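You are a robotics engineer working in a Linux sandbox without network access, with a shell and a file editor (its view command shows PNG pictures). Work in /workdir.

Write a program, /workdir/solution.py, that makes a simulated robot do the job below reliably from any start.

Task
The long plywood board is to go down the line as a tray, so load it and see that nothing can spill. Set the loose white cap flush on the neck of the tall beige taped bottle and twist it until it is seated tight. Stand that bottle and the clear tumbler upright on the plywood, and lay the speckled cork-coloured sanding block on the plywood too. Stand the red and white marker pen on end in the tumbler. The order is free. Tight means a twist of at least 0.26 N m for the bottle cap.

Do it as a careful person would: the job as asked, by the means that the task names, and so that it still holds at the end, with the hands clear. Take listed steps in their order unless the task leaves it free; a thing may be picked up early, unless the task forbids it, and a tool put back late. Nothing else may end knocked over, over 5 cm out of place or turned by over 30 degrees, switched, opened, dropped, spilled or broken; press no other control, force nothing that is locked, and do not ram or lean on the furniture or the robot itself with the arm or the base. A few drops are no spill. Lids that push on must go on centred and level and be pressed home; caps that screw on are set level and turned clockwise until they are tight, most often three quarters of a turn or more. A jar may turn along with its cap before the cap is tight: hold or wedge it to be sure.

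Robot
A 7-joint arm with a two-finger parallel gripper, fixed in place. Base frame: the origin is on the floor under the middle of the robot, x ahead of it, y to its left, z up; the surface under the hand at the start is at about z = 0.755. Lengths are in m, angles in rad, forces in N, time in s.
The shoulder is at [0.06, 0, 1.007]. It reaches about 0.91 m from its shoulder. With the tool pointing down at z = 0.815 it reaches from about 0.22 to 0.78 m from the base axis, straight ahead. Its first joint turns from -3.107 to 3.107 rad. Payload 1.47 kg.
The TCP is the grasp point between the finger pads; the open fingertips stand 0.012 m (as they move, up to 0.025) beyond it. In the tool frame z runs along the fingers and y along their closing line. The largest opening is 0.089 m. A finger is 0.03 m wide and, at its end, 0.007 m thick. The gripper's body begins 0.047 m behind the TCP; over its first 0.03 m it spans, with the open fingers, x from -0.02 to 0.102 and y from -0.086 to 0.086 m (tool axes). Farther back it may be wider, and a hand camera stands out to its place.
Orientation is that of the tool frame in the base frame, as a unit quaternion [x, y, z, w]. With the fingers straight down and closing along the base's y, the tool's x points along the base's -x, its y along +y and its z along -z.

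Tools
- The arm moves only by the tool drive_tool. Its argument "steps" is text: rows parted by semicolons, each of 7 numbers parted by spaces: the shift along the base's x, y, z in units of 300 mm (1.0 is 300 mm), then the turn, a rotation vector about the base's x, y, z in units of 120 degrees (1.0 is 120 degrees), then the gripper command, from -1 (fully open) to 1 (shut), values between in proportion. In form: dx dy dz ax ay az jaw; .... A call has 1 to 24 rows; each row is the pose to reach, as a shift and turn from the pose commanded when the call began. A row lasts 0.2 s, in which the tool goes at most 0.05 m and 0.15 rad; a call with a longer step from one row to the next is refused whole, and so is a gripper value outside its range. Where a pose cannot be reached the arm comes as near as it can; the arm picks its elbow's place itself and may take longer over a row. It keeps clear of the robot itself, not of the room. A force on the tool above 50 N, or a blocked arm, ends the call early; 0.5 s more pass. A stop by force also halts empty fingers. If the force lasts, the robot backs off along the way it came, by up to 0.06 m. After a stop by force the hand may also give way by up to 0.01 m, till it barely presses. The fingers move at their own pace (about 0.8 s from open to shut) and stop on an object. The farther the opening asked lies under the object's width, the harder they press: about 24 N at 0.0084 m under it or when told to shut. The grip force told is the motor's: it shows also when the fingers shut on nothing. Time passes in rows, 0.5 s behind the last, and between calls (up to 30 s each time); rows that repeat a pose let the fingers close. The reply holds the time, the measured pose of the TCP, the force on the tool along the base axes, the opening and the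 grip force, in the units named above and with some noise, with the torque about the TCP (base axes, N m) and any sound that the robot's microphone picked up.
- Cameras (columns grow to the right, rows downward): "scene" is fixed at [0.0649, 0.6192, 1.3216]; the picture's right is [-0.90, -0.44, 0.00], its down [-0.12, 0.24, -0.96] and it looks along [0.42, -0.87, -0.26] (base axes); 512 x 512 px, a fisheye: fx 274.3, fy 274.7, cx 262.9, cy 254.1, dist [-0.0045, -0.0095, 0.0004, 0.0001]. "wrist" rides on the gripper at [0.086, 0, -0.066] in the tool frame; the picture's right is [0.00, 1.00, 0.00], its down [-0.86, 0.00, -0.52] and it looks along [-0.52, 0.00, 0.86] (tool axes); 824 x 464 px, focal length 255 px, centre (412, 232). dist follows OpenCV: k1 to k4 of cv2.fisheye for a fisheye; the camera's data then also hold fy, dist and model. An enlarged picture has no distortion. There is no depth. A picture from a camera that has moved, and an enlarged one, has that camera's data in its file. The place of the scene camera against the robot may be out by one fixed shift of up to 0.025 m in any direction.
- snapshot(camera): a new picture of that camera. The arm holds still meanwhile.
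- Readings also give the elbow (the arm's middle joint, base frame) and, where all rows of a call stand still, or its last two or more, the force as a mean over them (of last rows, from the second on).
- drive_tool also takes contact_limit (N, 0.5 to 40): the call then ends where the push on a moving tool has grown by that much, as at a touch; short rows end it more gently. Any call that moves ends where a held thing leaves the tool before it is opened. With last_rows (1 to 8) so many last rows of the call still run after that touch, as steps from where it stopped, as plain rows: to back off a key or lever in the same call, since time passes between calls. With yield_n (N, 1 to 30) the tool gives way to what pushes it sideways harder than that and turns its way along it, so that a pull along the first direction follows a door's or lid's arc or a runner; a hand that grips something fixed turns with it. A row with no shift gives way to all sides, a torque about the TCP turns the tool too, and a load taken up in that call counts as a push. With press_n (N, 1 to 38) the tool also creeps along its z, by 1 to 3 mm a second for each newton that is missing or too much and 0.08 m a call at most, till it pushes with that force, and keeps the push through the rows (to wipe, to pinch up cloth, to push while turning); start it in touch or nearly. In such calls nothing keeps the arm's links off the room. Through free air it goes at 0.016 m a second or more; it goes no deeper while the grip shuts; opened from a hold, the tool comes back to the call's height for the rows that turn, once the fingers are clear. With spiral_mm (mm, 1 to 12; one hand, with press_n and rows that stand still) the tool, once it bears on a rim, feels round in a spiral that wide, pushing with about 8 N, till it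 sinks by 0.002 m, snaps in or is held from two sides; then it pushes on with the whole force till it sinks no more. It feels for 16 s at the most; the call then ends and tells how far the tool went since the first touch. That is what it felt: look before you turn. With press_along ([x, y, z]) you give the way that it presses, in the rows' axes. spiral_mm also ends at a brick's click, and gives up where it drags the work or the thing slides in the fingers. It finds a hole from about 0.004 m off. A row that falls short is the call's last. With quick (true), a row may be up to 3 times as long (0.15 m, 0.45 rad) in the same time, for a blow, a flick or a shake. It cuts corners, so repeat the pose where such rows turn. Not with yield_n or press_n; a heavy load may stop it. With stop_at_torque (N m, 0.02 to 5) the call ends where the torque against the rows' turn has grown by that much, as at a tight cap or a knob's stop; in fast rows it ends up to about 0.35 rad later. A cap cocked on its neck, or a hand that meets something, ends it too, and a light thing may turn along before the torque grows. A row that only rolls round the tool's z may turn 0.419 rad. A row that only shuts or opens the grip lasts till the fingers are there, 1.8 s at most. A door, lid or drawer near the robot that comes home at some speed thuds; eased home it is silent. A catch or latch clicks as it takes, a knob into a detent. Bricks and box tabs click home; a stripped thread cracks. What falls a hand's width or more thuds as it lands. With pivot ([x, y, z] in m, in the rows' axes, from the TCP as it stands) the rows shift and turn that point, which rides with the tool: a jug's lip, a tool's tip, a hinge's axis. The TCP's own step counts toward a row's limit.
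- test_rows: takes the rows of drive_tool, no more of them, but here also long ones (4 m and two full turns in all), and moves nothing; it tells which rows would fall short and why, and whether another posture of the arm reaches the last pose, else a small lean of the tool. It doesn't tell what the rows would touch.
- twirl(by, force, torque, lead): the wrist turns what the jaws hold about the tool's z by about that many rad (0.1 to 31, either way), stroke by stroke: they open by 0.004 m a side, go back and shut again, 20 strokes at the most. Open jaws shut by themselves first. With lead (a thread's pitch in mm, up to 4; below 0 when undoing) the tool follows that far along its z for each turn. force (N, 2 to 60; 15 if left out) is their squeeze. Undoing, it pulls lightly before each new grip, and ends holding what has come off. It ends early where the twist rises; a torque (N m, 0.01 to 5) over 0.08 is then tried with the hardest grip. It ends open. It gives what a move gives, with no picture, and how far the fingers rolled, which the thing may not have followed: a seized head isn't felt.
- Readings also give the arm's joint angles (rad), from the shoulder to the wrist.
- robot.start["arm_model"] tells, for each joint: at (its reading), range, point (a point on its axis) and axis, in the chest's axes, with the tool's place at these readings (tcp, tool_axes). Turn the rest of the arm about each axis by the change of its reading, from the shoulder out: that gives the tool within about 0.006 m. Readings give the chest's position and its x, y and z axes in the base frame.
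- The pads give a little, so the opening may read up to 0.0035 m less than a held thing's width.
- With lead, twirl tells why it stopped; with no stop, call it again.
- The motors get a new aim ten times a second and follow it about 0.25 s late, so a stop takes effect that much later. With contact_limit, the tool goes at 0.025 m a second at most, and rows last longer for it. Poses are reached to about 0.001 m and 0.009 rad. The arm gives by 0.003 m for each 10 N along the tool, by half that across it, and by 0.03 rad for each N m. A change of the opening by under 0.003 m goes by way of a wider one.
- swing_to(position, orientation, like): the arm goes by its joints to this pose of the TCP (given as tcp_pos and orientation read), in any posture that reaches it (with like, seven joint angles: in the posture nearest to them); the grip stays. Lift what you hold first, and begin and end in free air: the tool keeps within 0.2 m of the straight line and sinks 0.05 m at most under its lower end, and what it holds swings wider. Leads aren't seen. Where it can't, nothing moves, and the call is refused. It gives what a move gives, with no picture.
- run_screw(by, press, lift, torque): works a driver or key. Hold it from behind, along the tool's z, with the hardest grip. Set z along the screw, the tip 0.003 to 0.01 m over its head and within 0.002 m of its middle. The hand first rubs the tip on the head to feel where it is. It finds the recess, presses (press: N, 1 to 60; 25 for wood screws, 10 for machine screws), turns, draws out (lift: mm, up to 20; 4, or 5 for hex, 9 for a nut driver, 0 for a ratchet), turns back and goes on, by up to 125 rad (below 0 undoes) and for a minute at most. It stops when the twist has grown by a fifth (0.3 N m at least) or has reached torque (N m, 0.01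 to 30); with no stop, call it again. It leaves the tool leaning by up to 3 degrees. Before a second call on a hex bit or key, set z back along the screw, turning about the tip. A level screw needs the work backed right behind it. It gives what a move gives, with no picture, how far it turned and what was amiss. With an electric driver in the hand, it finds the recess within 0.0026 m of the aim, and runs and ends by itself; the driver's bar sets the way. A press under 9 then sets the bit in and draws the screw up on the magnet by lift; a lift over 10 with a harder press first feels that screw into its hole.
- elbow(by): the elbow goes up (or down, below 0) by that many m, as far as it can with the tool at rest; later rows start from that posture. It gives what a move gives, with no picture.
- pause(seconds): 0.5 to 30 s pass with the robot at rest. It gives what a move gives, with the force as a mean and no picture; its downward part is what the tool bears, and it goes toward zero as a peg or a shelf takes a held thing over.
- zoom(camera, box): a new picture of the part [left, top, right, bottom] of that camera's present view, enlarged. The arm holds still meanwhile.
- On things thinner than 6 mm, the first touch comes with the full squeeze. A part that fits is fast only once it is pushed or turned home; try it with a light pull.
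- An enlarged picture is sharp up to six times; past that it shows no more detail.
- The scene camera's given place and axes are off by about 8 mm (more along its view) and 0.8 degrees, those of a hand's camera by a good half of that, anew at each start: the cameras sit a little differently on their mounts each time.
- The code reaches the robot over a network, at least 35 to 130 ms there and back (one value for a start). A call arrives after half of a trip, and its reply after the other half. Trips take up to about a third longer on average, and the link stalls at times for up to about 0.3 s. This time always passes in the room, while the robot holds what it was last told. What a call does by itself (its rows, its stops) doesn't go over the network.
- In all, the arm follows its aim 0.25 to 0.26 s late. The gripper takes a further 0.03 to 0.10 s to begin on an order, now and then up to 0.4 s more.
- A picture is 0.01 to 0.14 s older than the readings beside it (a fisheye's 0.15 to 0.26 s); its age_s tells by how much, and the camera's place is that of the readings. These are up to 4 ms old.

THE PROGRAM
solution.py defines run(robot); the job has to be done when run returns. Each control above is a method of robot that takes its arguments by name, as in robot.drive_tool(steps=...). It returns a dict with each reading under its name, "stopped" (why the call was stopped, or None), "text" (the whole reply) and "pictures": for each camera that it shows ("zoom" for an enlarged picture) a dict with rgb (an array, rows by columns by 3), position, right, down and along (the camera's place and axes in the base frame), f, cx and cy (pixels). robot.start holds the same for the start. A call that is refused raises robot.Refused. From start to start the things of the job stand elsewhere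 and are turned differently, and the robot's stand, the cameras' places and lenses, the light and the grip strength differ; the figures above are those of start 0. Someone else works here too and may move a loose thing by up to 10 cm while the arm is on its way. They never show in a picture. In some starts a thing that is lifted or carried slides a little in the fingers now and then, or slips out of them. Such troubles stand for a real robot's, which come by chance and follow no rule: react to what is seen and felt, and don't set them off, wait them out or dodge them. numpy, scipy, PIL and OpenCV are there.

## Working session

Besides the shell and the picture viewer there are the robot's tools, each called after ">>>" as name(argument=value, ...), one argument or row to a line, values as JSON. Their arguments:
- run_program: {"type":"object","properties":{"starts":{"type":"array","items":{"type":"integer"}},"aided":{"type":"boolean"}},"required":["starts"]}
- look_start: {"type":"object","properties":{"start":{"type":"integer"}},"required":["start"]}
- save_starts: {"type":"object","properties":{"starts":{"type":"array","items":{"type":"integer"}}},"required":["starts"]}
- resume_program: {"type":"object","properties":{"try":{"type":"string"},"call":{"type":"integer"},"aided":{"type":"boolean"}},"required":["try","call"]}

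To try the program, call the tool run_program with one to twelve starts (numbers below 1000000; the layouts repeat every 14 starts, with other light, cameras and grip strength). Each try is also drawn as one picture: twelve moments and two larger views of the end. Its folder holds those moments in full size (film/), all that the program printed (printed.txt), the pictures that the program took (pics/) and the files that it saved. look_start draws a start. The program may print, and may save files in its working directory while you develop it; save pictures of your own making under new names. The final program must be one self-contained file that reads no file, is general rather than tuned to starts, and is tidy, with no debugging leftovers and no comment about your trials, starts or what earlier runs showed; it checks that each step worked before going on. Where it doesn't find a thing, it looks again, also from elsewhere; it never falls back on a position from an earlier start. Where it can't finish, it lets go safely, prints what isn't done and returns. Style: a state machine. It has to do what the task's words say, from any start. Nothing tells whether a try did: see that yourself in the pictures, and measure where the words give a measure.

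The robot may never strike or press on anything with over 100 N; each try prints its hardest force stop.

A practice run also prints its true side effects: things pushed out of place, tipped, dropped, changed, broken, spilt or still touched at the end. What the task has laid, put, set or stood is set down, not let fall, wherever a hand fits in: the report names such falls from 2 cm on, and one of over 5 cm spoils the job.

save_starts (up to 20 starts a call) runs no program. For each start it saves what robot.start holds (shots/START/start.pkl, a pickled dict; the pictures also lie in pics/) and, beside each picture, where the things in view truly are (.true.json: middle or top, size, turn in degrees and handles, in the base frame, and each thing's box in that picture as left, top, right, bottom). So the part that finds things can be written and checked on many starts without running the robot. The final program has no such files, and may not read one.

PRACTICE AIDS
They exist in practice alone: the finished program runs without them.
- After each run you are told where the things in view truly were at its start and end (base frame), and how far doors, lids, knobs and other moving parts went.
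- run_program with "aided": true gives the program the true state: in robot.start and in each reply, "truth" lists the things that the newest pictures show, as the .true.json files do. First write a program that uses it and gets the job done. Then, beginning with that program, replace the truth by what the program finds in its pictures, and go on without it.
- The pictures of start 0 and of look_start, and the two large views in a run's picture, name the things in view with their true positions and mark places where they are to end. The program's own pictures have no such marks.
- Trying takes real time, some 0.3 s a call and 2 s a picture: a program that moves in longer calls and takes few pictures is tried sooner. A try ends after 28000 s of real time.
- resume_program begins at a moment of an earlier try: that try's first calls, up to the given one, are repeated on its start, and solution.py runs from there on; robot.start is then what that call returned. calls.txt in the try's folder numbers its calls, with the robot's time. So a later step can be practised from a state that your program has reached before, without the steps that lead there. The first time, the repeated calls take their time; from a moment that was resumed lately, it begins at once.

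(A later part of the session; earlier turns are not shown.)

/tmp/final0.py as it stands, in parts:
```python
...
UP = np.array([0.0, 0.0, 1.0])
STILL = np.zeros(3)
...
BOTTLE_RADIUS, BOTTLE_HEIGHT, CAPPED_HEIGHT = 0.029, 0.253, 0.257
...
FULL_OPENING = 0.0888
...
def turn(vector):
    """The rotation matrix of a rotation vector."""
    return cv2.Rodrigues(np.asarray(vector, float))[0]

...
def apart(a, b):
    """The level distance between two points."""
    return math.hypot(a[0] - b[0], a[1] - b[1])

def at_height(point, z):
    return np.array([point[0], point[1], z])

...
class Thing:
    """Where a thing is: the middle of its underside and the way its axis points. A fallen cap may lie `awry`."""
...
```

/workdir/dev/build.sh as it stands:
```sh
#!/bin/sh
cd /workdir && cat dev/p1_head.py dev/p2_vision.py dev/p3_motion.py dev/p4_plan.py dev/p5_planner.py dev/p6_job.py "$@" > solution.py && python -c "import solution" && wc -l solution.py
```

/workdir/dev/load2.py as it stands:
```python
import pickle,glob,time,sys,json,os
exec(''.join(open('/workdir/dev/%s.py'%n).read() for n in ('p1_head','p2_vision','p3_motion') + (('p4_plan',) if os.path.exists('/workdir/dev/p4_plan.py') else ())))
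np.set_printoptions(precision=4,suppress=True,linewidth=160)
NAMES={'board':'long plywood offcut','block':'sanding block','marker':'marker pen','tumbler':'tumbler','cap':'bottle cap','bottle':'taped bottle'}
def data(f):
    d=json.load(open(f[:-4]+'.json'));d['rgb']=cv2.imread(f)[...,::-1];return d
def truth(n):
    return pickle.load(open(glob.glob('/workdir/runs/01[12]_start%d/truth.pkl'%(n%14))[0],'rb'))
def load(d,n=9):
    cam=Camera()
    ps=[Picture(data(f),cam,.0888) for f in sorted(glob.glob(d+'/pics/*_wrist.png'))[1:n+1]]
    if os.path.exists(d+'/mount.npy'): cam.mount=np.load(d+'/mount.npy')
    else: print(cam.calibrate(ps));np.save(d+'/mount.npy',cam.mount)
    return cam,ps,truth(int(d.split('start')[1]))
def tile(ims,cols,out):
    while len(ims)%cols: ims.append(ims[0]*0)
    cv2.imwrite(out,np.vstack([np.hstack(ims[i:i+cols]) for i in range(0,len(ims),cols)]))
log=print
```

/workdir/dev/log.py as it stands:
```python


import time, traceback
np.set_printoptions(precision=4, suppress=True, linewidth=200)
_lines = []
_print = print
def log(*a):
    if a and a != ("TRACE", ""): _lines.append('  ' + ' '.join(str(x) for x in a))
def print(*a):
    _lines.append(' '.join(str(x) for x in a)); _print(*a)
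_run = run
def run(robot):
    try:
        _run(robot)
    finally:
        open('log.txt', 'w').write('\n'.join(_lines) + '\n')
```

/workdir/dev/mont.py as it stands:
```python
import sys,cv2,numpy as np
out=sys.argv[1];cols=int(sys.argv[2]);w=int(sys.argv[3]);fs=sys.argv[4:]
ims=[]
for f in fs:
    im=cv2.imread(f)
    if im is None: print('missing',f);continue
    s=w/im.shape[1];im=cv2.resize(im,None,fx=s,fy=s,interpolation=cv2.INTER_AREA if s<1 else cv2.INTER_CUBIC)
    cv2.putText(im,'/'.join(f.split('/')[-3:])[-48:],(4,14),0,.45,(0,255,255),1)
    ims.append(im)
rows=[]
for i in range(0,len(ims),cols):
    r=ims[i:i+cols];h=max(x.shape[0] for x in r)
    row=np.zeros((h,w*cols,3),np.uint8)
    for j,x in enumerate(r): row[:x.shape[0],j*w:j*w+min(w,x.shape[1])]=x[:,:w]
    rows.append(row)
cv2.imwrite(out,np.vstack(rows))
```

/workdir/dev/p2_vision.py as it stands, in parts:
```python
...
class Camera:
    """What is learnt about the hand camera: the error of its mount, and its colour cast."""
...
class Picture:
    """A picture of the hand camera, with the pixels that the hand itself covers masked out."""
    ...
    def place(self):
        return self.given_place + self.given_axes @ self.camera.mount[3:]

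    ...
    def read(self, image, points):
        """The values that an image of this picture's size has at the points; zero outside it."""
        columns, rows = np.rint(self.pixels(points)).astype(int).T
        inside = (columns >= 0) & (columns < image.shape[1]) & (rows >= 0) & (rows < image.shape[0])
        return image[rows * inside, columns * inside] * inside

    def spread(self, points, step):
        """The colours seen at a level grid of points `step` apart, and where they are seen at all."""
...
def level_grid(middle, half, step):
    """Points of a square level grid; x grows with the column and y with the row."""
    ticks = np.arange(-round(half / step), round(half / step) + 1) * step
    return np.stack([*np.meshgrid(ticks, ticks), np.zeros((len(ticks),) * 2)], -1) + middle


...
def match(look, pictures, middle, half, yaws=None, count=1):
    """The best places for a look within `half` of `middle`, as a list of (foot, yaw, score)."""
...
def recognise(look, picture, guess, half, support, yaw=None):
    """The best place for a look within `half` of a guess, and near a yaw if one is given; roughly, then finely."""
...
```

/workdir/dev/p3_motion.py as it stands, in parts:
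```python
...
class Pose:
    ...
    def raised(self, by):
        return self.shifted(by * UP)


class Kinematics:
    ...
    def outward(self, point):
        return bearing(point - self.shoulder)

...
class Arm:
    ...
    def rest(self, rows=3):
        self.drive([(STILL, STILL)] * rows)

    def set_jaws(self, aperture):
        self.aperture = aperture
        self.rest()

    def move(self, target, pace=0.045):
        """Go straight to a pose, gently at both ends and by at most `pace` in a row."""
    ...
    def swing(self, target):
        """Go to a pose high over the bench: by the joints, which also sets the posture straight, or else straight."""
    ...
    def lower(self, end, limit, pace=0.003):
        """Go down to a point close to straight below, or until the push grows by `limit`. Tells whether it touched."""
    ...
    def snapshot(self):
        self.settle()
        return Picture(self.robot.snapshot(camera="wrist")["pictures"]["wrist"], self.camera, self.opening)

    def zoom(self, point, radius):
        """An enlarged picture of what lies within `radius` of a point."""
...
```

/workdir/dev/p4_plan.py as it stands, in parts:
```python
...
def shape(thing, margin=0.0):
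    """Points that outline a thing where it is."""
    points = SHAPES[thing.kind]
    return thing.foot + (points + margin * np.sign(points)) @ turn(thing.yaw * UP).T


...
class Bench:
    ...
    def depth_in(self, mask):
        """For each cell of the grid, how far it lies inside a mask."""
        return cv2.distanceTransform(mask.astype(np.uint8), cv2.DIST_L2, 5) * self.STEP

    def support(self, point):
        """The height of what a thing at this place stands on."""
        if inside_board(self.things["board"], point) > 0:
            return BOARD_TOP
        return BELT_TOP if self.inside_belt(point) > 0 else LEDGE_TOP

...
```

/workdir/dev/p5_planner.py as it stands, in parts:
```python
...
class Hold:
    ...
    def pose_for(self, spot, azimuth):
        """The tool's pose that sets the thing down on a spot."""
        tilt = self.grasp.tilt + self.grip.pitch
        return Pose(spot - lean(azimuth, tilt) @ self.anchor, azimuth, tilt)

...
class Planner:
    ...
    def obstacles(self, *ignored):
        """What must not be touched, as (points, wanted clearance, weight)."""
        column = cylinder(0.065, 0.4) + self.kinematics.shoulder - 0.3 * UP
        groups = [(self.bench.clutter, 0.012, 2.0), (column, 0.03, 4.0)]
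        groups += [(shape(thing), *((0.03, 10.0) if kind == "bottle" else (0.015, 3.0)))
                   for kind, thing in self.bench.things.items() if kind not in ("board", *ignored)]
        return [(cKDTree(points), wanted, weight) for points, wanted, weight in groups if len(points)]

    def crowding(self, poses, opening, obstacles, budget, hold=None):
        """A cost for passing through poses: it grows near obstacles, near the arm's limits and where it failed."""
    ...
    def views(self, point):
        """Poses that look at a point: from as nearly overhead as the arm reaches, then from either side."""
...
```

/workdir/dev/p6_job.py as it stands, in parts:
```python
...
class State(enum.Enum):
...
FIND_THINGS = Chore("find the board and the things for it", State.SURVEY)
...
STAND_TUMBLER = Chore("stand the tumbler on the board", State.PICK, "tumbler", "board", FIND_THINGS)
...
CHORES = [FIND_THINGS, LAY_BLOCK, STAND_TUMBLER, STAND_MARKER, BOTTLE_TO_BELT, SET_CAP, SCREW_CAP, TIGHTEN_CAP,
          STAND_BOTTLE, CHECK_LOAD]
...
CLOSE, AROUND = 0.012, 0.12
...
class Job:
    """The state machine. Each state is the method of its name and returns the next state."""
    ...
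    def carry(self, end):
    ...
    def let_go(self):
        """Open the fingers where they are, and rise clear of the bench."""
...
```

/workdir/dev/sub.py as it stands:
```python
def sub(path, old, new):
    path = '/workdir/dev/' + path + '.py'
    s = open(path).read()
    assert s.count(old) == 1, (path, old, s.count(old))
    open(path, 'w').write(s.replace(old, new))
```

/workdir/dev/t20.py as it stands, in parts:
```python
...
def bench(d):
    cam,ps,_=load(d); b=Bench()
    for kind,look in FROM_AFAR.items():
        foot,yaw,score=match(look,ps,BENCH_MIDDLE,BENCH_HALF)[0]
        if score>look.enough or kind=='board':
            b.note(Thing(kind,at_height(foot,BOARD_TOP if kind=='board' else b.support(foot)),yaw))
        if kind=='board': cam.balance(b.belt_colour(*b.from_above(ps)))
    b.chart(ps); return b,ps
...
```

```bash
cd /workdir && ls runs/038_start96/pics | grep png | sed -n '28,60p' | tr '\n' ' '; python dev/mont.py /tmp/m.png 3 640 runs/038_start96/pics/{125_zoom,138_zoom,144_zoom,146_zoom}.png $(ls runs/038_start96/pics/15*png | head -2)
```

```text
111_zoom.png 115_zoom.png 121_zoom.png 125_zoom.png 138_zoom.png 141_zoom.png 144_zoom.png 146_zoom.png 149_zoom.png 152_zoom.png 154_zoom.png 156_zoom.png 160_wrist.png 163_wrist.png 166_wrist.png 170_wrist.png 173_wrist.png 176_wrist.png 180_wrist.png 183_wrist.png 186_zoom.png 199_zoom.png 202_zoom.png 205_zoom.png 217_zoom.png 221_zoom.png 224_zoom.png 236_zoom.png 239_zoom.png 243_zoom.png 254_zoom.png 257_zoom.png 260_zoom.png 
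```

View /tmp/m.png

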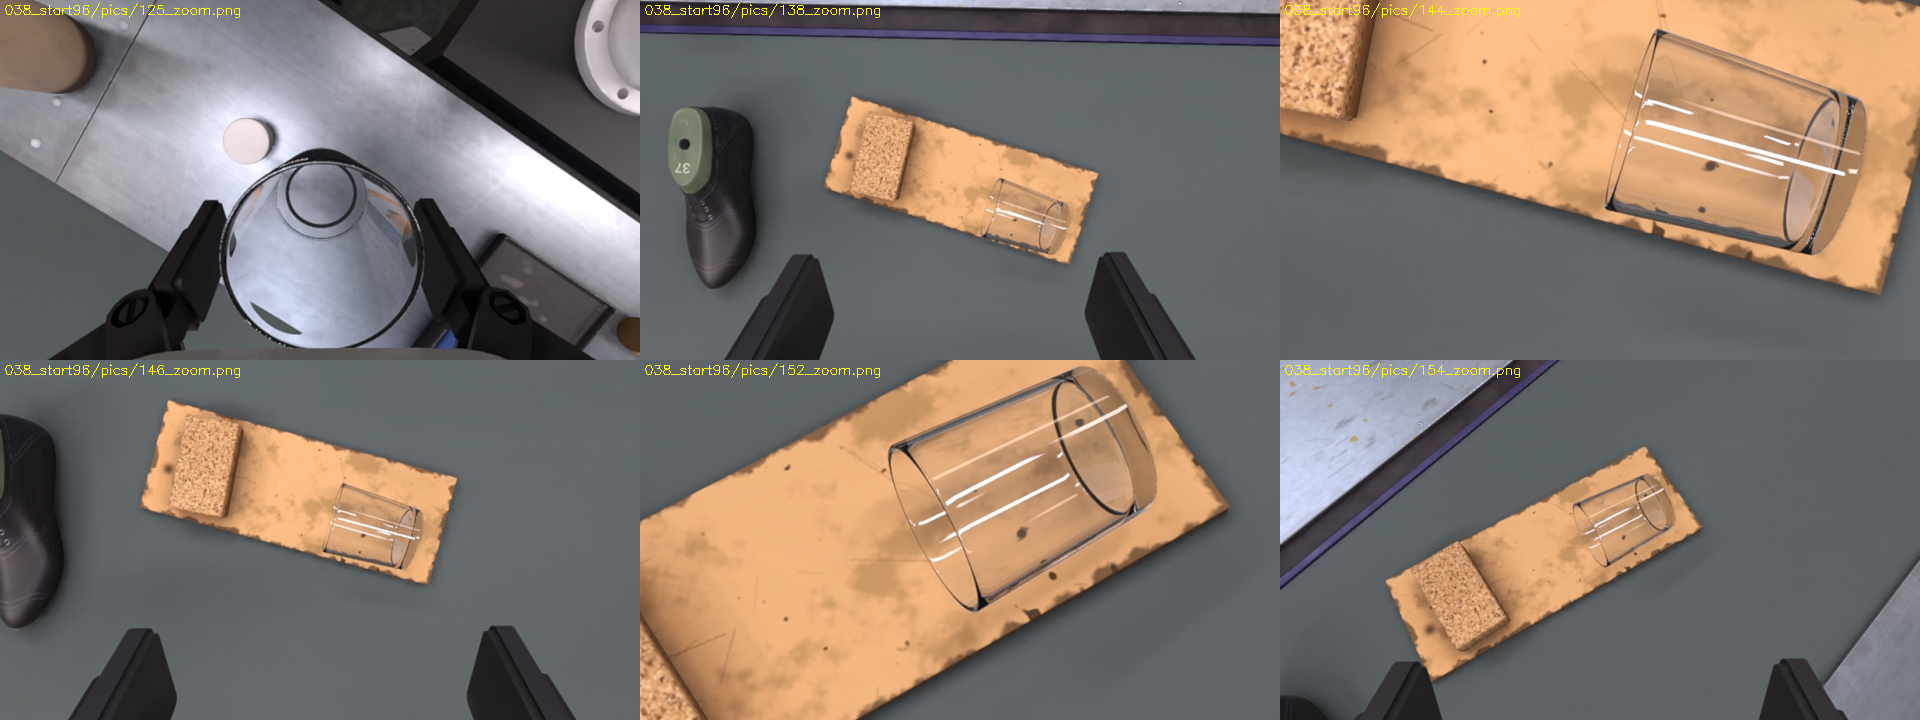

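```bash
cd /workdir && cat > /tmp/ed.py <<'E'
import sys,re; sys.path.insert(0,'dev')
from sub import sub
sub('p2_vision','''@dataclass
class Look:''','''def flanks(length, radius, taper):
    """A template that wants edges along both sides of a cone that lies along x."""
    def weights(x, y, step):
        distance = np.abs(y) - radius - taper * x
        direction = np.arctan2(*np.gradient(distance))
        return np.exp(-0.5 * (distance / step) ** 2 - 2j * direction) * (np.abs(x) < length / 2)
    return weights


def crossline(shift, width):
    """A template that wants a short edge that runs across x."""
    def weights(x, y, step):
        direction = np.arctan2(*np.gradient(x))
        return np.exp(-0.5 * ((x - shift) / step) ** 2 - 2j * direction) * (np.abs(y) < width / 2)
    return weights


@dataclass
class Look:''')
E
python /tmp/ed.py; cat > dev/t27.py <<'E'
exec(open('/workdir/dev/load2.py').read())
d='/workdir/runs/038_start96'
cam,ps,T=load(d)
L=Look([(0.037, edges, flanks(0.088, 0.0365, 0.065), 3),(0.078, edges, crossline(0.0434,0.024),1),(0.001, edges, crossline(0.048,0.024),1)],0.065,2*math.pi,0.001,0.5)
ims=[]
for n,half in ((144,.012),(146,.12),(149,.012),(152,.012),(154,.12),(138,.12),(141,.12),(109,.12),(186,.12)):
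    p=Picture(data(f'{d}/pics/{n:03d}_zoom.png'),cam,.0888)
    g=np.array([0.715,-0.06,0.753]) if n not in (141,109,186) else np.array([*p.place[:2],0.755])
    t=time.time();foot,yaw,score=recognise(L,p,g,0.12,lambda f:0.753)
    f2=match(L,[p],foot,0.012,yaw+math.pi+np.radians(np.arange(-6,7)))[0]
    print(n,foot,round(math.degrees(yaw)),round(score,2),'flipped',round(f2[2],2),round(time.time()-t,1))
    if n in (144,152,146):
        grid=foot+level_grid(STILL,0.07,0.0003)@turn(yaw*UP).T
        for z in (0.001,0.037,0.078):
            c,_=p.spread(grid+z*UP,0.0003); im=np.clip(c[...,::-1],0,255).astype(np.uint8).copy()
            for x in np.arange(-60,61,10): cv2.line(im,(int(233+x/.3),225),(int(233+x/.3),241),(0,255,0),1); cv2.line(im,(225,int(233+x/.3)),(241,int(233+x/.3)),(0,255,0),1)
            ims.append(im)
tile(ims,3,'/tmp/m.png')
E
python dev/t27.py
```

```text
True
144 [ 0.6951 -0.0636  0.753 ] 251 0.69 flipped 0.52 2.2
146 [ 0.6894 -0.0822  0.753 ] 251 0.55 flipped 0.22 2.4
149 [0.7712 0.0384 0.753 ] 78 0.53 flipped 0.2 2.2
152 [ 0.6963 -0.0711  0.753 ] 251 0.73 flipped 0.58 2.1
154 [ 0.6963 -0.0709  0.753 ] 251 0.68 flipped 0.53 2.1
138 [0.7754 0.0389 0.753 ] 78 0.54 flipped 0.23 2.3
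141 [ 0.2348 -0.3777  0.753 ] 87 0.57 flipped 0.29 2.2
109 [ 0.1541 -0.0858  0.753 ] 266 0.49 flipped 0.24 2.1
186 [ 0.371  -0.3778  0.753 ] 93 0.61 flipped 0.27 2.2
```

View /tmp/m.png

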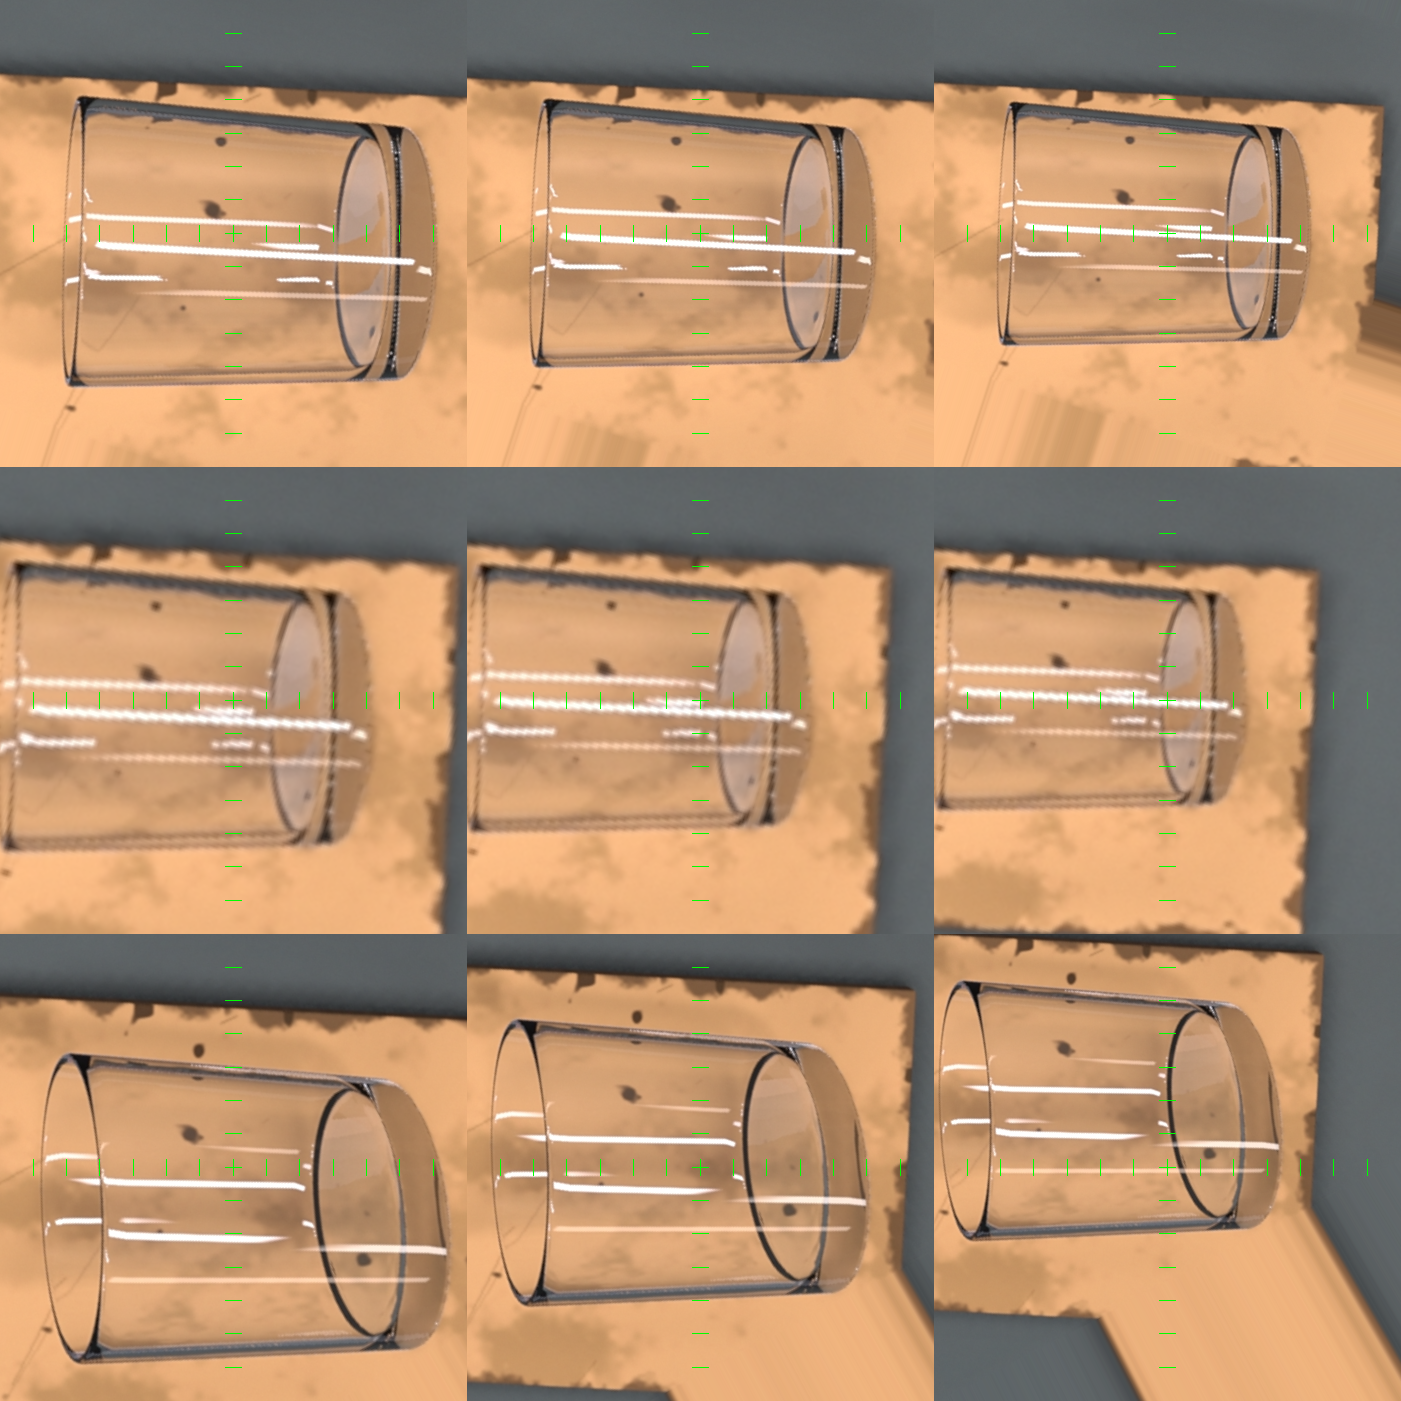

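```bash
cd /workdir && cat > /tmp/ed.py <<'E'
import sys,re; sys.path.insert(0,'dev')
from sub import sub
sub('p6_job','''            elif score > looks[name].enough and apart(foot, guess) < CLOSE:
''','''            elif score > looks[name].enough and apart(foot, guess) < CLOSE and not self.bench.taken(kind, foot):
''')
sub('p3_motion','''    def note(self, thing):''','''    def taken(self, kind, foot):
        """Whether the bottle stands where another thing seems to be; its round shoulder can look like a rim."""
        return (kind not in ("bottle", "board") and "bottle" in self.things
                and apart(foot, self.things["bottle"].foot) < BOTTLE_RADIUS)

    def note(self, thing):''')
E
python /tmp/ed.py; cat > dev/e29.py <<'E'

import pickle
CHORES[:] = [FIND_THINGS, STAND_TUMBLER]
_deliver = Job.deliver
_first = [True]
def record(job, guess):
    shots = []
    for pose in job.planner.views(guess):
        job.arm.swing(pose)
        p = job.arm.zoom(guess + 0.04 * UP, 0.2)
        T = {t["name"]: t for t in job.arm.robot.snapshot(camera="wrist").get("truth", [])}
        if "tumbler" in T:
            guess = at_height(T["tumbler"]["centre"], guess[2])
            shots.append((p.rgb, p.focal, p.centre, p.given_place, p.given_axes, p.clear, T["tumbler"]))
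            p = job.arm.zoom(guess + 0.04 * UP, 0.09)
            shots.append((p.rgb, p.focal, p.centre, p.given_place, p.given_axes, p.clear, T["tumbler"]))
    pickle.dump(dict(shots=shots, mount=job.arm.camera.mount, gains=job.arm.camera.gains), open("lying.pkl", "wb"))
def deliver(self):
    if not _first[0]:
        return _deliver(self)
    _first[0] = False
    rng = np.random.default_rng(int(self.arm.reply["ft_force"][0] * 1000) % 1000 + int(self.bench.things["board"].foot[0] * 1e4))
    spots = self.planner.spots("tumbler", "board" if rng.random() < 0.3 else "belt")
    room = self.bench.depth_in(self.bench.bare_belt)
    cell = lambda s: tuple(np.rint((s[1::-1] - self.bench.grid[0, 0, 1::-1]) / self.bench.STEP).astype(int))
    spots = [s for _, s in spots if room[cell(s)] > 0.09 and apart(s, self.bench.things["bottle"].foot) > 0.25] or [s for _, s in spots]
    for _ in range(200):
        spot = spots[rng.integers(len(spots))]
        az = self.arm.kinematics.outward(spot) + rng.uniform(-2.3, 2.3)
        up = self.hold.pose_for(spot + 0.04 * UP, az)
        over = replace(up, tilt=min(up.tilt + 1.05, 1.35))
        if self.planner.crowding([up, over, over.raised(-0.06)], 0.08, self.planner.obstacles("tumbler"), 1, self.hold) < 0.3:
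            break
    self.carry(up); self.arm.move(over)
    self.arm.lower(over.position - 0.1 * UP, 3.0)
    self.arm.set_jaws(FULL_OPENING)
    self.arm.rest(10)
    foot = at_height(self.arm.position, self.bench.support(self.arm.position))
    log("tipped at", foot, math.degrees(az), math.degrees(over.tilt - up.tilt))
    self.hold = None
    self.let_go()
    self.bench.things["tumbler"] = Thing("tumbler", foot)
    if RECORD:
        record(self, foot)
        raise SystemExit
    return State.CHOOSE
Job.deliver = deliver
RECORD = True
_run2 = run
def run(robot):
    try: _run2(robot)
    except SystemExit: pass
E
dev/build.sh dev/log.py dev/e29.py
```

```text
1646 solution.pyTraceback (most recent call last):
  File "/tmp/ed.py", line 6, in <module>
    sub('p3_motion','''    def note(self, thing):''','''    def taken(self, kind, foot):
    ~~~^^^^^^^^^^^^^^^^^^^^^^^^^^^^^^^^^^^^^^^^^^^^^^^^^^^^^^^^^^^^^^^^^^^^^^^^^^^^^^^^^
            """Whether the bottle stands where another thing seems to be; its round shoulder can look like a rim."""
            ^^^^^^^^^^^^^^^^^^^^^^^^^^^^^^^^^^^^^^^^^^^^^^^^^^^^^^^^^^^^^^^^^^^^^^^^^^^^^^^^^^^^^^^^^^^^^^^^^^^^^^^^
    ...<2 lines>...
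    
    
        def note(self, thing):''')
        ^^^^^^^^^^^^^^^^^^^^^^^^^^
  File "/workdir/dev/sub.py", line 4, in sub
    assert s.count(old) == 1, (path, old, s.count(old))
           ^^^^^^^^^^^^^^^^^
AssertionError: ('/workdir/dev/p3_motion.py', '    def note(self, thing):', 0)
```

>>> run_program(
  starts=[0,1,2,4,5,7,9,11],
  aided=true,
)

```text
start 0: the program ran to its end; ended at 97 s after 67 calls; force stops 0; side effects: none; picture: runs/039_start0/film.png
truly, at the start (base frame, m): taped bottle middle [0.515, 0.113, 0.881], turned -154.0 degrees; sanding block middle [0.142, 0.501, 0.77], turned 143.0 degrees; long plywood offcut middle [0.619, 0.521, 0.75], turned -123.0 degrees; tumbler middle [0.281, 0.231, 0.801], turned 92.0 degrees
truly, at the end (base frame, m): taped bottle middle [0.515, 0.113, 0.881], turned -154.0 degrees; sanding block middle [0.142, 0.501, 0.77], turned 143.0 degrees; long plywood offcut middle [0.619, 0.521, 0.75], turned -123.0 degrees; tumbler middle [0.281, 0.231, 0.801], turned 92.0 degrees; marker pen middle [0.063, 0.612, 0.764], turned 95.0 degrees
truly, parts that move: pliers handle turns from 0 (shut) to 30 (open) degrees: 0 at the start, 0 to 0 on the way, 0 at the end
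PICK: 'Bench' object has no attribute 'taken'
PICK: 'Bench' object has no attribute 'taken'
PICK: 'Bench' object has no attribute 'taken'
PICK: 'Bench' object has no attribute 'taken'
PICK: 'Bench' object has no attribute 'taken'
PICK: 'Bench' object has no attribute 'taken'
PICK: 'Bench' object has no attribute 'taken'
PICK: 'Bench' object has no attribute 'taken'
Not done: stand the tumbler on the board.

start 1: the program ran to its end; ended at 94 s after 67 calls; force stops 0; side effects: none; picture: runs/039_start1/film.png
truly, at the start (base frame, m): taped bottle middle [0.525, 0.03, 0.881], turned -51.0 degrees; sanding block middle [0.219, 0.495, 0.77], turned 143.0 degrees; long plywood offcut middle [0.431, 0.529, 0.75], turned -128.0 degrees; tumbler middle [0.407, 0.244, 0.801], turned 130.0 degrees; marker pen middle [0.117, 0.619, 0.764], turned 147.0 degrees
truly, at the end (base frame, m): taped bottle middle [0.525, 0.03, 0.881], turned -51.0 degrees; sanding block middle [0.219, 0.495, 0.77], turned 143.0 degrees; long plywood offcut middle [0.431, 0.529, 0.75], turned -128.0 degrees; tumbler middle [0.407, 0.244, 0.801], turned 130.0 degrees; marker pen middle [0.117, 0.619, 0.764], turned 147.0 degrees; ink pad middle [0.301, 0.371, 0.763], turned 135.0 degrees
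truly, parts that move: pliers handle turns from 0 (shut) to 30 (open) degrees: 0 at the start, 0 to 0 on the way, 0 at the end
PICK: 'Bench' object has no attribute 'taken'
PICK: 'Bench' object has no attribute 'taken'
PICK: 'Bench' object has no attribute 'taken'
PICK: 'Bench' object has no attribute 'taken'
PICK: 'Bench' object has no attribute 'taken'
PICK: 'Bench' object has no attribute 'taken'
PICK: 'Bench' object has no attribute 'taken'
PICK: 'Bench' object has no attribute 'taken'
Not done: stand the tumbler on the board.

start 2: the program ran to its end; ended at 94 s after 67 calls; force stops 0; side effects: none; picture: runs/039_start2/film.png
truly, at the start (base frame, m): taped bottle middle [0.549, 0.277, 0.881], turned -88.0 degrees; sanding block middle [0.255, 0.558, 0.77], turned 139.0 degrees; long plywood offcut middle [0.578, 0.619, 0.75], turned -117.0 degrees; tumbler middle [0.371, 0.283, 0.801], turned -141.0 degrees; marker pen middle [0.153, 0.653, 0.764], turned 147.0 degrees
truly, at the end (base frame, m): taped bottle middle [0.549, 0.277, 0.881], turned -88.0 degrees; sanding block middle [0.255, 0.558, 0.77], turned 139.0 degrees; long plywood offcut middle [0.578, 0.619, 0.75], turned -117.0 degrees; tumbler middle [0.371, 0.283, 0.801], turned -141.0 degrees; marker pen middle [0.153, 0.653, 0.764], turned 147.0 degrees; ink pad middle [0.337, 0.406, 0.763], turned 135.0 degrees
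truly, parts that move: pliers handle turns from 0 (shut) to 30 (open) degrees: 0 at the start, 0 to 0 on the way, 0 at the end
PICK: 'Bench' object has no attribute 'taken'
PICK: 'Bench' object has no attribute 'taken'
PICK: 'Bench' object has no attribute 'taken'
PICK: 'Bench' object has no attribute 'taken'
PICK: 'Bench' object has no attribute 'taken'
PICK: 'Bench' object has no attribute 'taken'
PICK: 'Bench' object has no attribute 'taken'
PICK: 'Bench' object has no attribute 'taken'
Not done: stand the tumbler on the board.

start 4: the program ran to its end; ended at 98 s after 67 calls; force stops 0; side effects: none; picture: runs/039_start4/film.png
truly, at the start (base frame, m): taped bottle middle [0.526, 0.106, 0.881], turned -14.0 degrees; sanding block middle [0.201, 0.443, 0.77], turned 143.0 degrees; long plywood offcut middle [0.351, 0.547, 0.75], turned -139.0 degrees; tumbler middle [0.388, 0.203, 0.801], turned -126.0 degrees; marker pen middle [0.098, 0.566, 0.764], turned 147.0 degrees; bottle cap middle [0.445, 0.121, 0.763], turned 135.0 degrees
truly, at the end (base frame, m): taped bottle middle [0.526, 0.106, 0.881], turned -14.0 degrees; sanding block middle [0.201, 0.443, 0.77], turned 143.0 degrees; long plywood offcut middle [0.351, 0.547, 0.75], turned -139.0 degrees; tumbler middle [0.388, 0.203, 0.801], turned -126.0 degrees; marker pen middle [0.098, 0.566, 0.764], turned 147.0 degrees; ink pad middle [0.282, 0.319, 0.763], turned 135.0 degrees
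PICK: 'Bench' object has no attribute 'taken'
PICK: 'Bench' object has no attribute 'taken'
PICK: 'Bench' object has no attribute 'taken'
PICK: 'Bench' object has no attribute 'taken'
PICK: 'Bench' object has no attribute 'taken'
PICK: 'Bench' object has no attribute 'taken'
PICK: 'Bench' object has no attribute 'taken'
PICK: 'Bench' object has no attribute 'taken'
Not done: stand the tumbler on the board.

start 5: the program ran to its end; ended at 97 s after 68 calls; force stops 0; side effects: none; picture: runs/039_start5/film.png
truly, at the start (base frame, m): taped bottle middle [0.274, -0.277, 0.881], turned -68.0 degrees; sanding block middle [0.355, 0.21, 0.77], turned 98.0 degrees; long plywood offcut middle [0.754, -0.039, 0.75], turned -171.0 degrees; tumbler middle [0.359, -0.073, 0.801], turned -167.0 degrees; marker pen middle [0.37, 0.37, 0.764], turned 102.0 degrees
truly, at the end (base frame, m): taped bottle middle [0.274, -0.277, 0.881], turned -68.0 degrees; sanding block middle [0.355, 0.21, 0.77], turned 98.0 degrees; long plywood offcut middle [0.754, -0.039, 0.75], turned -171.0 degrees; tumbler middle [0.359, -0.073, 0.801], turned -167.0 degrees; marker pen middle [0.37, 0.37, 0.764], turned 102.0 degrees
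truly, parts that move: pliers handle turns from 0 (shut) to 30 (open) degrees: 0 at the start, 0 to 0 on the way, 0 at the end
PICK: 'Bench' object has no attribute 'taken'
PICK: 'Bench' object has no attribute 'taken'
PICK: 'Bench' object has no attribute 'taken'
PICK: 'Bench' object has no attribute 'taken'
PICK: 'Bench' object has no attribute 'taken'
PICK: 'Bench' object has no attribute 'taken'
PICK: 'Bench' object has no attribute 'taken'
PICK: 'Bench' object has no attribute 'taken'
Not done: stand the tumbler on the board.

start 7: the program ran to its end; ended at 96 s after 67 calls; force stops 0; side effects: none; picture: runs/039_start7/film.png
truly, at the start (base frame, m): taped bottle middle [0.309, -0.316, 0.881], turned -2.0 degrees; sanding block middle [0.355, 0.146, 0.77], turned 98.0 degrees; long plywood offcut middle [0.765, 0.061, 0.75], turned -13.0 degrees; tumbler middle [0.244, -0.119, 0.801], turned -6.0 degrees; marker pen middle [0.379, 0.299, 0.764], turned -126.0 degrees
truly, at the end (base frame, m): taped bottle middle [0.309, -0.316, 0.881], turned -2.0 degrees; sanding block middle [0.355, 0.146, 0.77], turned 98.0 degrees; long plywood offcut middle [0.765, 0.061, 0.75], turned -13.0 degrees; tumbler middle [0.244, -0.119, 0.801], turned -6.0 degrees; marker pen middle [0.379, 0.299, 0.764], turned -126.0 degrees
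PICK: 'Bench' object has no attribute 'taken'
PICK: 'Bench' object has no attribute 'taken'
PICK: 'Bench' object has no attribute 'taken'
PICK: 'Bench' object has no attribute 'taken'
PICK: 'Bench' object has no attribute 'taken'
PICK: 'Bench' object has no attribute 'taken'
PICK: 'Bench' object has no attribute 'taken'
PICK: 'Bench' object has no attribute 'taken'
Not done: stand the tumbler on the board.

start 9: the program ran to its end; ended at 96 s after 67 calls; force stops 0; side effects: none; picture: runs/039_start9/film.png
truly, at the start (base frame, m): taped bottle middle [0.516, 0.112, 0.881], turned -45.0 degrees; sanding block middle [0.235, 0.479, 0.77], turned 143.0 degrees; long plywood offcut middle [0.493, 0.552, 0.75], turned -115.0 degrees; tumbler middle [0.368, 0.203, 0.801], turned 1.0 degrees; marker pen middle [0.132, 0.603, 0.764], turned 147.0 degrees; ink pad middle [0.316, 0.356, 0.763], turned 135.0 degrees; bottle cap middle [0.479, 0.158, 0.763], turned 135.0 degrees
truly, at the end (base frame, m): taped bottle middle [0.516, 0.112, 0.881], turned -45.0 degrees; sanding block middle [0.235, 0.479, 0.77], turned 143.0 degrees; long plywood offcut middle [0.493, 0.552, 0.75], turned -115.0 degrees; tumbler middle [0.368, 0.203, 0.801], turned 1.0 degrees; marker pen middle [0.132, 0.603, 0.764], turned 147.0 degrees; ink pad middle [0.316, 0.356, 0.763], turned 135.0 degrees
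truly, parts that move: pliers handle turns from 0 (shut) to 30 (open) degrees: 0 at the start, 0 to 0 on the way, 0 at the end
PICK: 'Bench' object has no attribute 'taken'
PICK: 'Bench' object has no attribute 'taken'
PICK: 'Bench' object has no attribute 'taken'
PICK: 'Bench' object has no attribute 'taken'
PICK: 'Bench' object has no attribute 'taken'
PICK: 'Bench' object has no attribute 'taken'
PICK: 'Bench' object has no attribute 'taken'
PICK: 'Bench' object has no attribute 'taken'
Not done: stand the tumbler on the board.

start 11: the program ran to its end; ended at 97 s after 67 calls; force stops 0; side effects: none; picture: runs/039_start11/film.png
truly, at the start (base frame, m): taped bottle middle [0.374, -0.237, 0.881], turned 138.0 degrees; sanding block middle [0.387, 0.221, 0.77], turned -82.0 degrees; long plywood offcut middle [0.746, 0.097, 0.75], turned 179.0 degrees; tumbler middle [0.228, -0.069, 0.801], turned 5.0 degrees; marker pen middle [0.397, 0.377, 0.764], turned 94.0 degrees
truly, at the end (base frame, m): taped bottle middle [0.374, -0.237, 0.881], turned 138.0 degrees; sanding block middle [0.387, 0.221, 0.77], turned -82.0 degrees; long plywood offcut middle [0.746, 0.097, 0.75], turned 179.0 degrees; tumbler middle [0.228, -0.069, 0.801], turned 5.0 degrees; marker pen middle [0.397, 0.377, 0.764], turned 94.0 degrees
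truly, parts that move: pliers handle turns from 0 (shut) to 30 (open) degrees: 0 at the start, 0 to 0 on the way, 0 at the end
PICK: 'Bench' object has no attribute 'taken'
PICK: 'Bench' object has no attribute 'taken'
PICK: 'Bench' object has no attribute 'taken'
PICK: 'Bench' object has no attribute 'taken'
PICK: 'Bench' object has no attribute 'taken'
PICK: 'Bench' object has no attribute 'taken'
PICK: 'Bench' object has no attribute 'taken'
PICK: 'Bench' object has no attribute 'taken'
Not done: stand the tumbler on the board.
```

```bash
cd /workdir && cat > /tmp/ed.py <<'E'
import sys,re; sys.path.insert(0,'dev')
from sub import sub
sub('p4_plan','''    def note(self, thing):''','''    def taken(self, kind, foot):
        """Whether the bottle stands where another thing seems to be; its round shoulder can look like a rim."""
        return (kind not in ("bottle", "board") and "bottle" in self.things
                and apart(foot, self.things["bottle"].foot) < BOTTLE_RADIUS)

    def note(self, thing):''')
E
python /tmp/ed.py && dev/build.sh dev/log.py dev/e29.py && grep -c "def taken" solution.py
```

```text
1651 solution.py
1
```

>>> run_program(
  starts=[0,1,2,4,5,7,11],
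  aided=true,
)

```text
start 0: the program ran to its end; ended at 120 s after 74 calls; force stops 0; side effects: water cup tipped; picture: runs/040_start0/film.png
truly, at the start (base frame, m): taped bottle middle [0.515, 0.113, 0.881], turned -154.0 degrees; sanding block middle [0.142, 0.501, 0.77], turned 143.0 degrees; long plywood offcut middle [0.619, 0.521, 0.75], turned -123.0 degrees; tumbler middle [0.281, 0.231, 0.801], turned 92.0 degrees
truly, at the end (base frame, m): taped bottle middle [0.515, 0.113, 0.881], turned -154.0 degrees; sanding block middle [0.142, 0.501, 0.77], turned 143.0 degrees; long plywood offcut middle [0.619, 0.521, 0.75], turned -123.0 degrees; tumbler middle [0.607, 0.362, 0.785], turned 63.0 degrees; marker pen middle [0.063, 0.612, 0.764], turned 95.0 degrees; bottle cap middle [0.386, 0.18, 0.763], turned 135.0 degrees; pliers handle middle [0.648, 0.009, 0.76], turned to 0.0 degrees (shut 0.0, open 30.0); lasting pliers middle [0.67, 0.015, 0.76], turned -162.0 degrees
truly, parts that move: pliers handle turns from 0 (shut) to 30 (open) degrees: 0 at the start, 0 to 0 on the way, 0 at the end

start 1: the program ran to its end; ended at 110 s after 74 calls; force stops 0; side effects: water cup tipped; picture: runs/040_start1/film.png
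truly, at the start (base frame, m): taped bottle middle [0.525, 0.03, 0.881], turned -51.0 degrees; sanding block middle [0.219, 0.495, 0.77], turned 143.0 degrees; long plywood offcut middle [0.431, 0.529, 0.75], turned -128.0 degrees; tumbler middle [0.407, 0.244, 0.801], turned 130.0 degrees; marker pen middle [0.117, 0.619, 0.764], turned 147.0 degrees
truly, at the end (base frame, m): taped bottle middle [0.525, 0.03, 0.881], turned -51.0 degrees; sanding block middle [0.219, 0.495, 0.77], turned 143.0 degrees; long plywood offcut middle [0.431, 0.529, 0.75], turned -128.0 degrees; tumbler middle [0.626, 0.311, 0.785], turned 129.0 degrees; marker pen middle [0.117, 0.619, 0.764], turned 147.0 degrees; bottle cap middle [0.463, 0.173, 0.763], turned 135.0 degrees; pliers handle middle [0.719, 0.009, 0.76], turned to 0.0 degrees (shut 0.0, open 30.0); lasting pliers middle [0.741, 0.015, 0.76], turned -162.0 degrees
truly, parts that move: pliers handle turns from 0 (shut) to 30 (open) degrees: 0 at the start, 0 to 0 on the way, 0 at the end

start 2: the program ran to its end; ended at 144 s after 97 calls; force stops 0; side effects: none; picture: runs/040_start2/film.png
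truly, at the start (base frame, m): taped bottle middle [0.549, 0.277, 0.881], turned -88.0 degrees; sanding block middle [0.255, 0.558, 0.77], turned 139.0 degrees; long plywood offcut middle [0.578, 0.619, 0.75], turned -117.0 degrees; tumbler middle [0.371, 0.283, 0.801], turned -141.0 degrees; marker pen middle [0.153, 0.653, 0.764], turned 147.0 degrees
truly, at the end (base frame, m): taped bottle middle [0.549, 0.277, 0.881], turned -88.0 degrees; sanding block middle [0.255, 0.558, 0.77], turned 139.0 degrees; long plywood offcut middle [0.578, 0.619, 0.75], turned -117.0 degrees; tumbler middle [0.536, 0.676, 0.799], turned -122.0 degrees; marker pen middle [0.153, 0.653, 0.764], turned 147.0 degrees; ink pad middle [0.337, 0.406, 0.763], turned 135.0 degrees
truly, parts that move: pliers handle turns from 0 (shut) to 30 (open) degrees: 0 at the start, 0 to 0 on the way, 0 at the end
PICK: the tumbler has been moved

start 4: the program ran to its end; ended at 153 s after 103 calls; force stops 0; side effects: water cup tipped; picture: runs/040_start4/film.png
truly, at the start (base frame, m): taped bottle middle [0.526, 0.106, 0.881], turned -14.0 degrees; sanding block middle [0.201, 0.443, 0.77], turned 143.0 degrees; long plywood offcut middle [0.351, 0.547, 0.75], turned -139.0 degrees; tumbler middle [0.388, 0.203, 0.801], turned -126.0 degrees; marker pen middle [0.098, 0.566, 0.764], turned 147.0 degrees; bottle cap middle [0.445, 0.121, 0.763], turned 135.0 degrees
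truly, at the end (base frame, m): sanding block middle [0.201, 0.443, 0.77], turned 143.0 degrees; long plywood offcut middle [0.351, 0.547, 0.75], turned -139.0 degrees; tumbler middle [0.587, 0.699, 0.785], turned -149.0 degrees; marker pen middle [0.098, 0.566, 0.764], turned 147.0 degrees; ink pad middle [0.282, 0.319, 0.763], turned 135.0 degrees
truly, parts that move: pliers handle turns from 0 (shut) to 30 (open) degrees: 0 at the start, 0 to 0 on the way, 0 at the end
PICK: the tumbler is no longer in sight

start 5: the program ran to its end; ended at 119 s after 76 calls; force stops 0; side effects: water cup tipped; picture: runs/040_start5/film.png
truly, at the start (base frame, m): taped bottle middle [0.274, -0.277, 0.881], turned -68.0 degrees; sanding block middle [0.355, 0.21, 0.77], turned 98.0 degrees; long plywood offcut middle [0.754, -0.039, 0.75], turned -171.0 degrees; tumbler middle [0.359, -0.073, 0.801], turned -167.0 degrees; marker pen middle [0.37, 0.37, 0.764], turned 102.0 degrees
truly, at the end (base frame, m): taped bottle middle [0.274, -0.277, 0.881], turned -68.0 degrees; sanding block middle [0.355, 0.21, 0.77], turned 98.0 degrees; long plywood offcut middle [0.754, -0.039, 0.75], turned -171.0 degrees; tumbler middle [0.637, -0.194, 0.784], turned -72.0 degrees; marker pen middle [0.37, 0.37, 0.764], turned 102.0 degrees; bottle cap middle [0.3, -0.19, 0.763], turned 90.0 degrees; pliers handle middle [0.365, -0.501, 0.76], turned to 0.0 degrees (shut 0.0, open 30.0)
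truly, parts that move: pliers handle turns from 0 (shut) to 30 (open) degrees: 0 at the start, 0 to 0 on the way, 0 at the end

start 7: the program ran to its end; ended at 125 s after 78 calls; force stops 0; side effects: none; picture: runs/040_start7/film.png
truly, at the start (base frame, m): taped bottle middle [0.309, -0.316, 0.881], turned -2.0 degrees; sanding block middle [0.355, 0.146, 0.77], turned 98.0 degrees; long plywood offcut middle [0.765, 0.061, 0.75], turned -13.0 degrees; tumbler middle [0.244, -0.119, 0.801], turned -6.0 degrees; marker pen middle [0.379, 0.299, 0.764], turned -126.0 degrees
truly, at the end (base frame, m): taped bottle middle [0.309, -0.316, 0.881], turned -2.0 degrees; sanding block middle [0.355, 0.146, 0.77], turned 98.0 degrees; long plywood offcut middle [0.765, 0.061, 0.75], turned -13.0 degrees; tumbler middle [0.771, -0.053, 0.799], turned 102.0 degrees; marker pen middle [0.379, 0.299, 0.764], turned -126.0 degrees
truly, parts that move: pliers handle turns from 0 (shut) to 30 (open) degrees: 0 at the start, 0 to 0 on the way, 0 at the end

start 11: the program ran to its end; ended at 187 s after 100 calls; force stops 0; side effects: none; picture: runs/040_start11/film.png
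truly, at the start (base frame, m): taped bottle middle [0.374, -0.237, 0.881], turned 138.0 degrees; sanding block middle [0.387, 0.221, 0.77], turned -82.0 degrees; long plywood offcut middle [0.746, 0.097, 0.75], turned 179.0 degrees; tumbler middle [0.228, -0.069, 0.801], turned 5.0 degrees; marker pen middle [0.397, 0.377, 0.764], turned 94.0 degrees
truly, at the end (base frame, m): taped bottle middle [0.374, -0.237, 0.881], turned 138.0 degrees; sanding block middle [0.387, 0.221, 0.77], turned -82.0 degrees; long plywood offcut middle [0.746, 0.097, 0.75], turned 179.0 degrees; tumbler middle [0.751, 0.098, 0.799], turned 173.0 degrees; marker pen middle [0.397, 0.377, 0.764], turned 94.0 degrees
truly, parts that move: pliers handle turns from 0 (shut) to 30 (open) degrees: 0 at the start, 0 to 0 on the way, 0 at the end
DELIVER: a move was stopped: stopped in row 6: the arm was blocked (forearm on something outside); the commanded pose is now the measured one
```

```bash
cd /workdir && cat > dev/t28.py <<'E'
exec(open('/workdir/dev/load2.py').read())
def lying(f):
    D=pickle.load(open(f,'rb')); cam=Camera(); cam.mount=D['mount']; cam.gains=D['gains']; out=[]
    for rgb,focal,centre,place,axes,clear,T in D['shots']:
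        p=Picture.__new__(Picture); p.rgb,p.focal,p.centre,p.given_place,p.given_axes,p.clear,p.camera=rgb,focal,centre,place,axes,clear,cam
        out.append((p,T))
    return out
if __name__=='__main__':
    ims=[]
    for s in (0,1,4,5):
        S=lying(f'/workdir/runs/040_start{s}/lying.pkl'); print(s,len(S),S[0][1],[l for l in open(f'/workdir/runs/040_start{s}/log.txt') if 'tipped' in l])
        for p,T in S[1::2]:
            h,w=p.rgb.shape[:2]; ims.append(cv2.resize(p.rgb[:,w//2-h//2-40:w//2+h//2+40,::-1],(450,384)))
    tile(ims,3,'/tmp/m.png')
E
python dev/t28.py
```

```text
0 6 {'name': 'tumbler', 'centre': [0.607, 0.362, 0.785], 'size': [0.08, 0.078, 0.092], 'yaw': 63.0, 'tilt': 87, 'foot_top_z': [0.727, 0.842]} ['  tipped at [0.6204 0.3596 0.747 ] -32.37332240961842 52.22521667164078\n']
1 6 {'name': 'tumbler', 'centre': [0.626, 0.311, 0.785], 'size': [0.08, 0.078, 0.092], 'yaw': 129.0, 'tilt': 87, 'foot_top_z': [0.738, 0.831]} ['  tipped at [0.6409 0.3212 0.747 ] 41.870699755136826 60.160568488736445\n']
4 6 {'name': 'tumbler', 'centre': [0.587, 0.699, 0.785], 'size': [0.08, 0.078, 0.092], 'yaw': -149.0, 'tilt': 87, 'foot_top_z': [0.73, 0.839]} ['  tipped at [0.4102 0.5124 0.753 ] -30.255196946816003 60.160568488736445\n']
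5 6 {'name': 'tumbler', 'centre': [0.637, -0.194, 0.784], 'size': [0.08, 0.078, 0.092], 'yaw': -72.0, 'tilt': 87, 'foot_top_z': [0.726, 0.841]} ['  tipped at [ 0.6413 -0.1997  0.747 ] 23.595131263154098 60.160568488736445\n']
```

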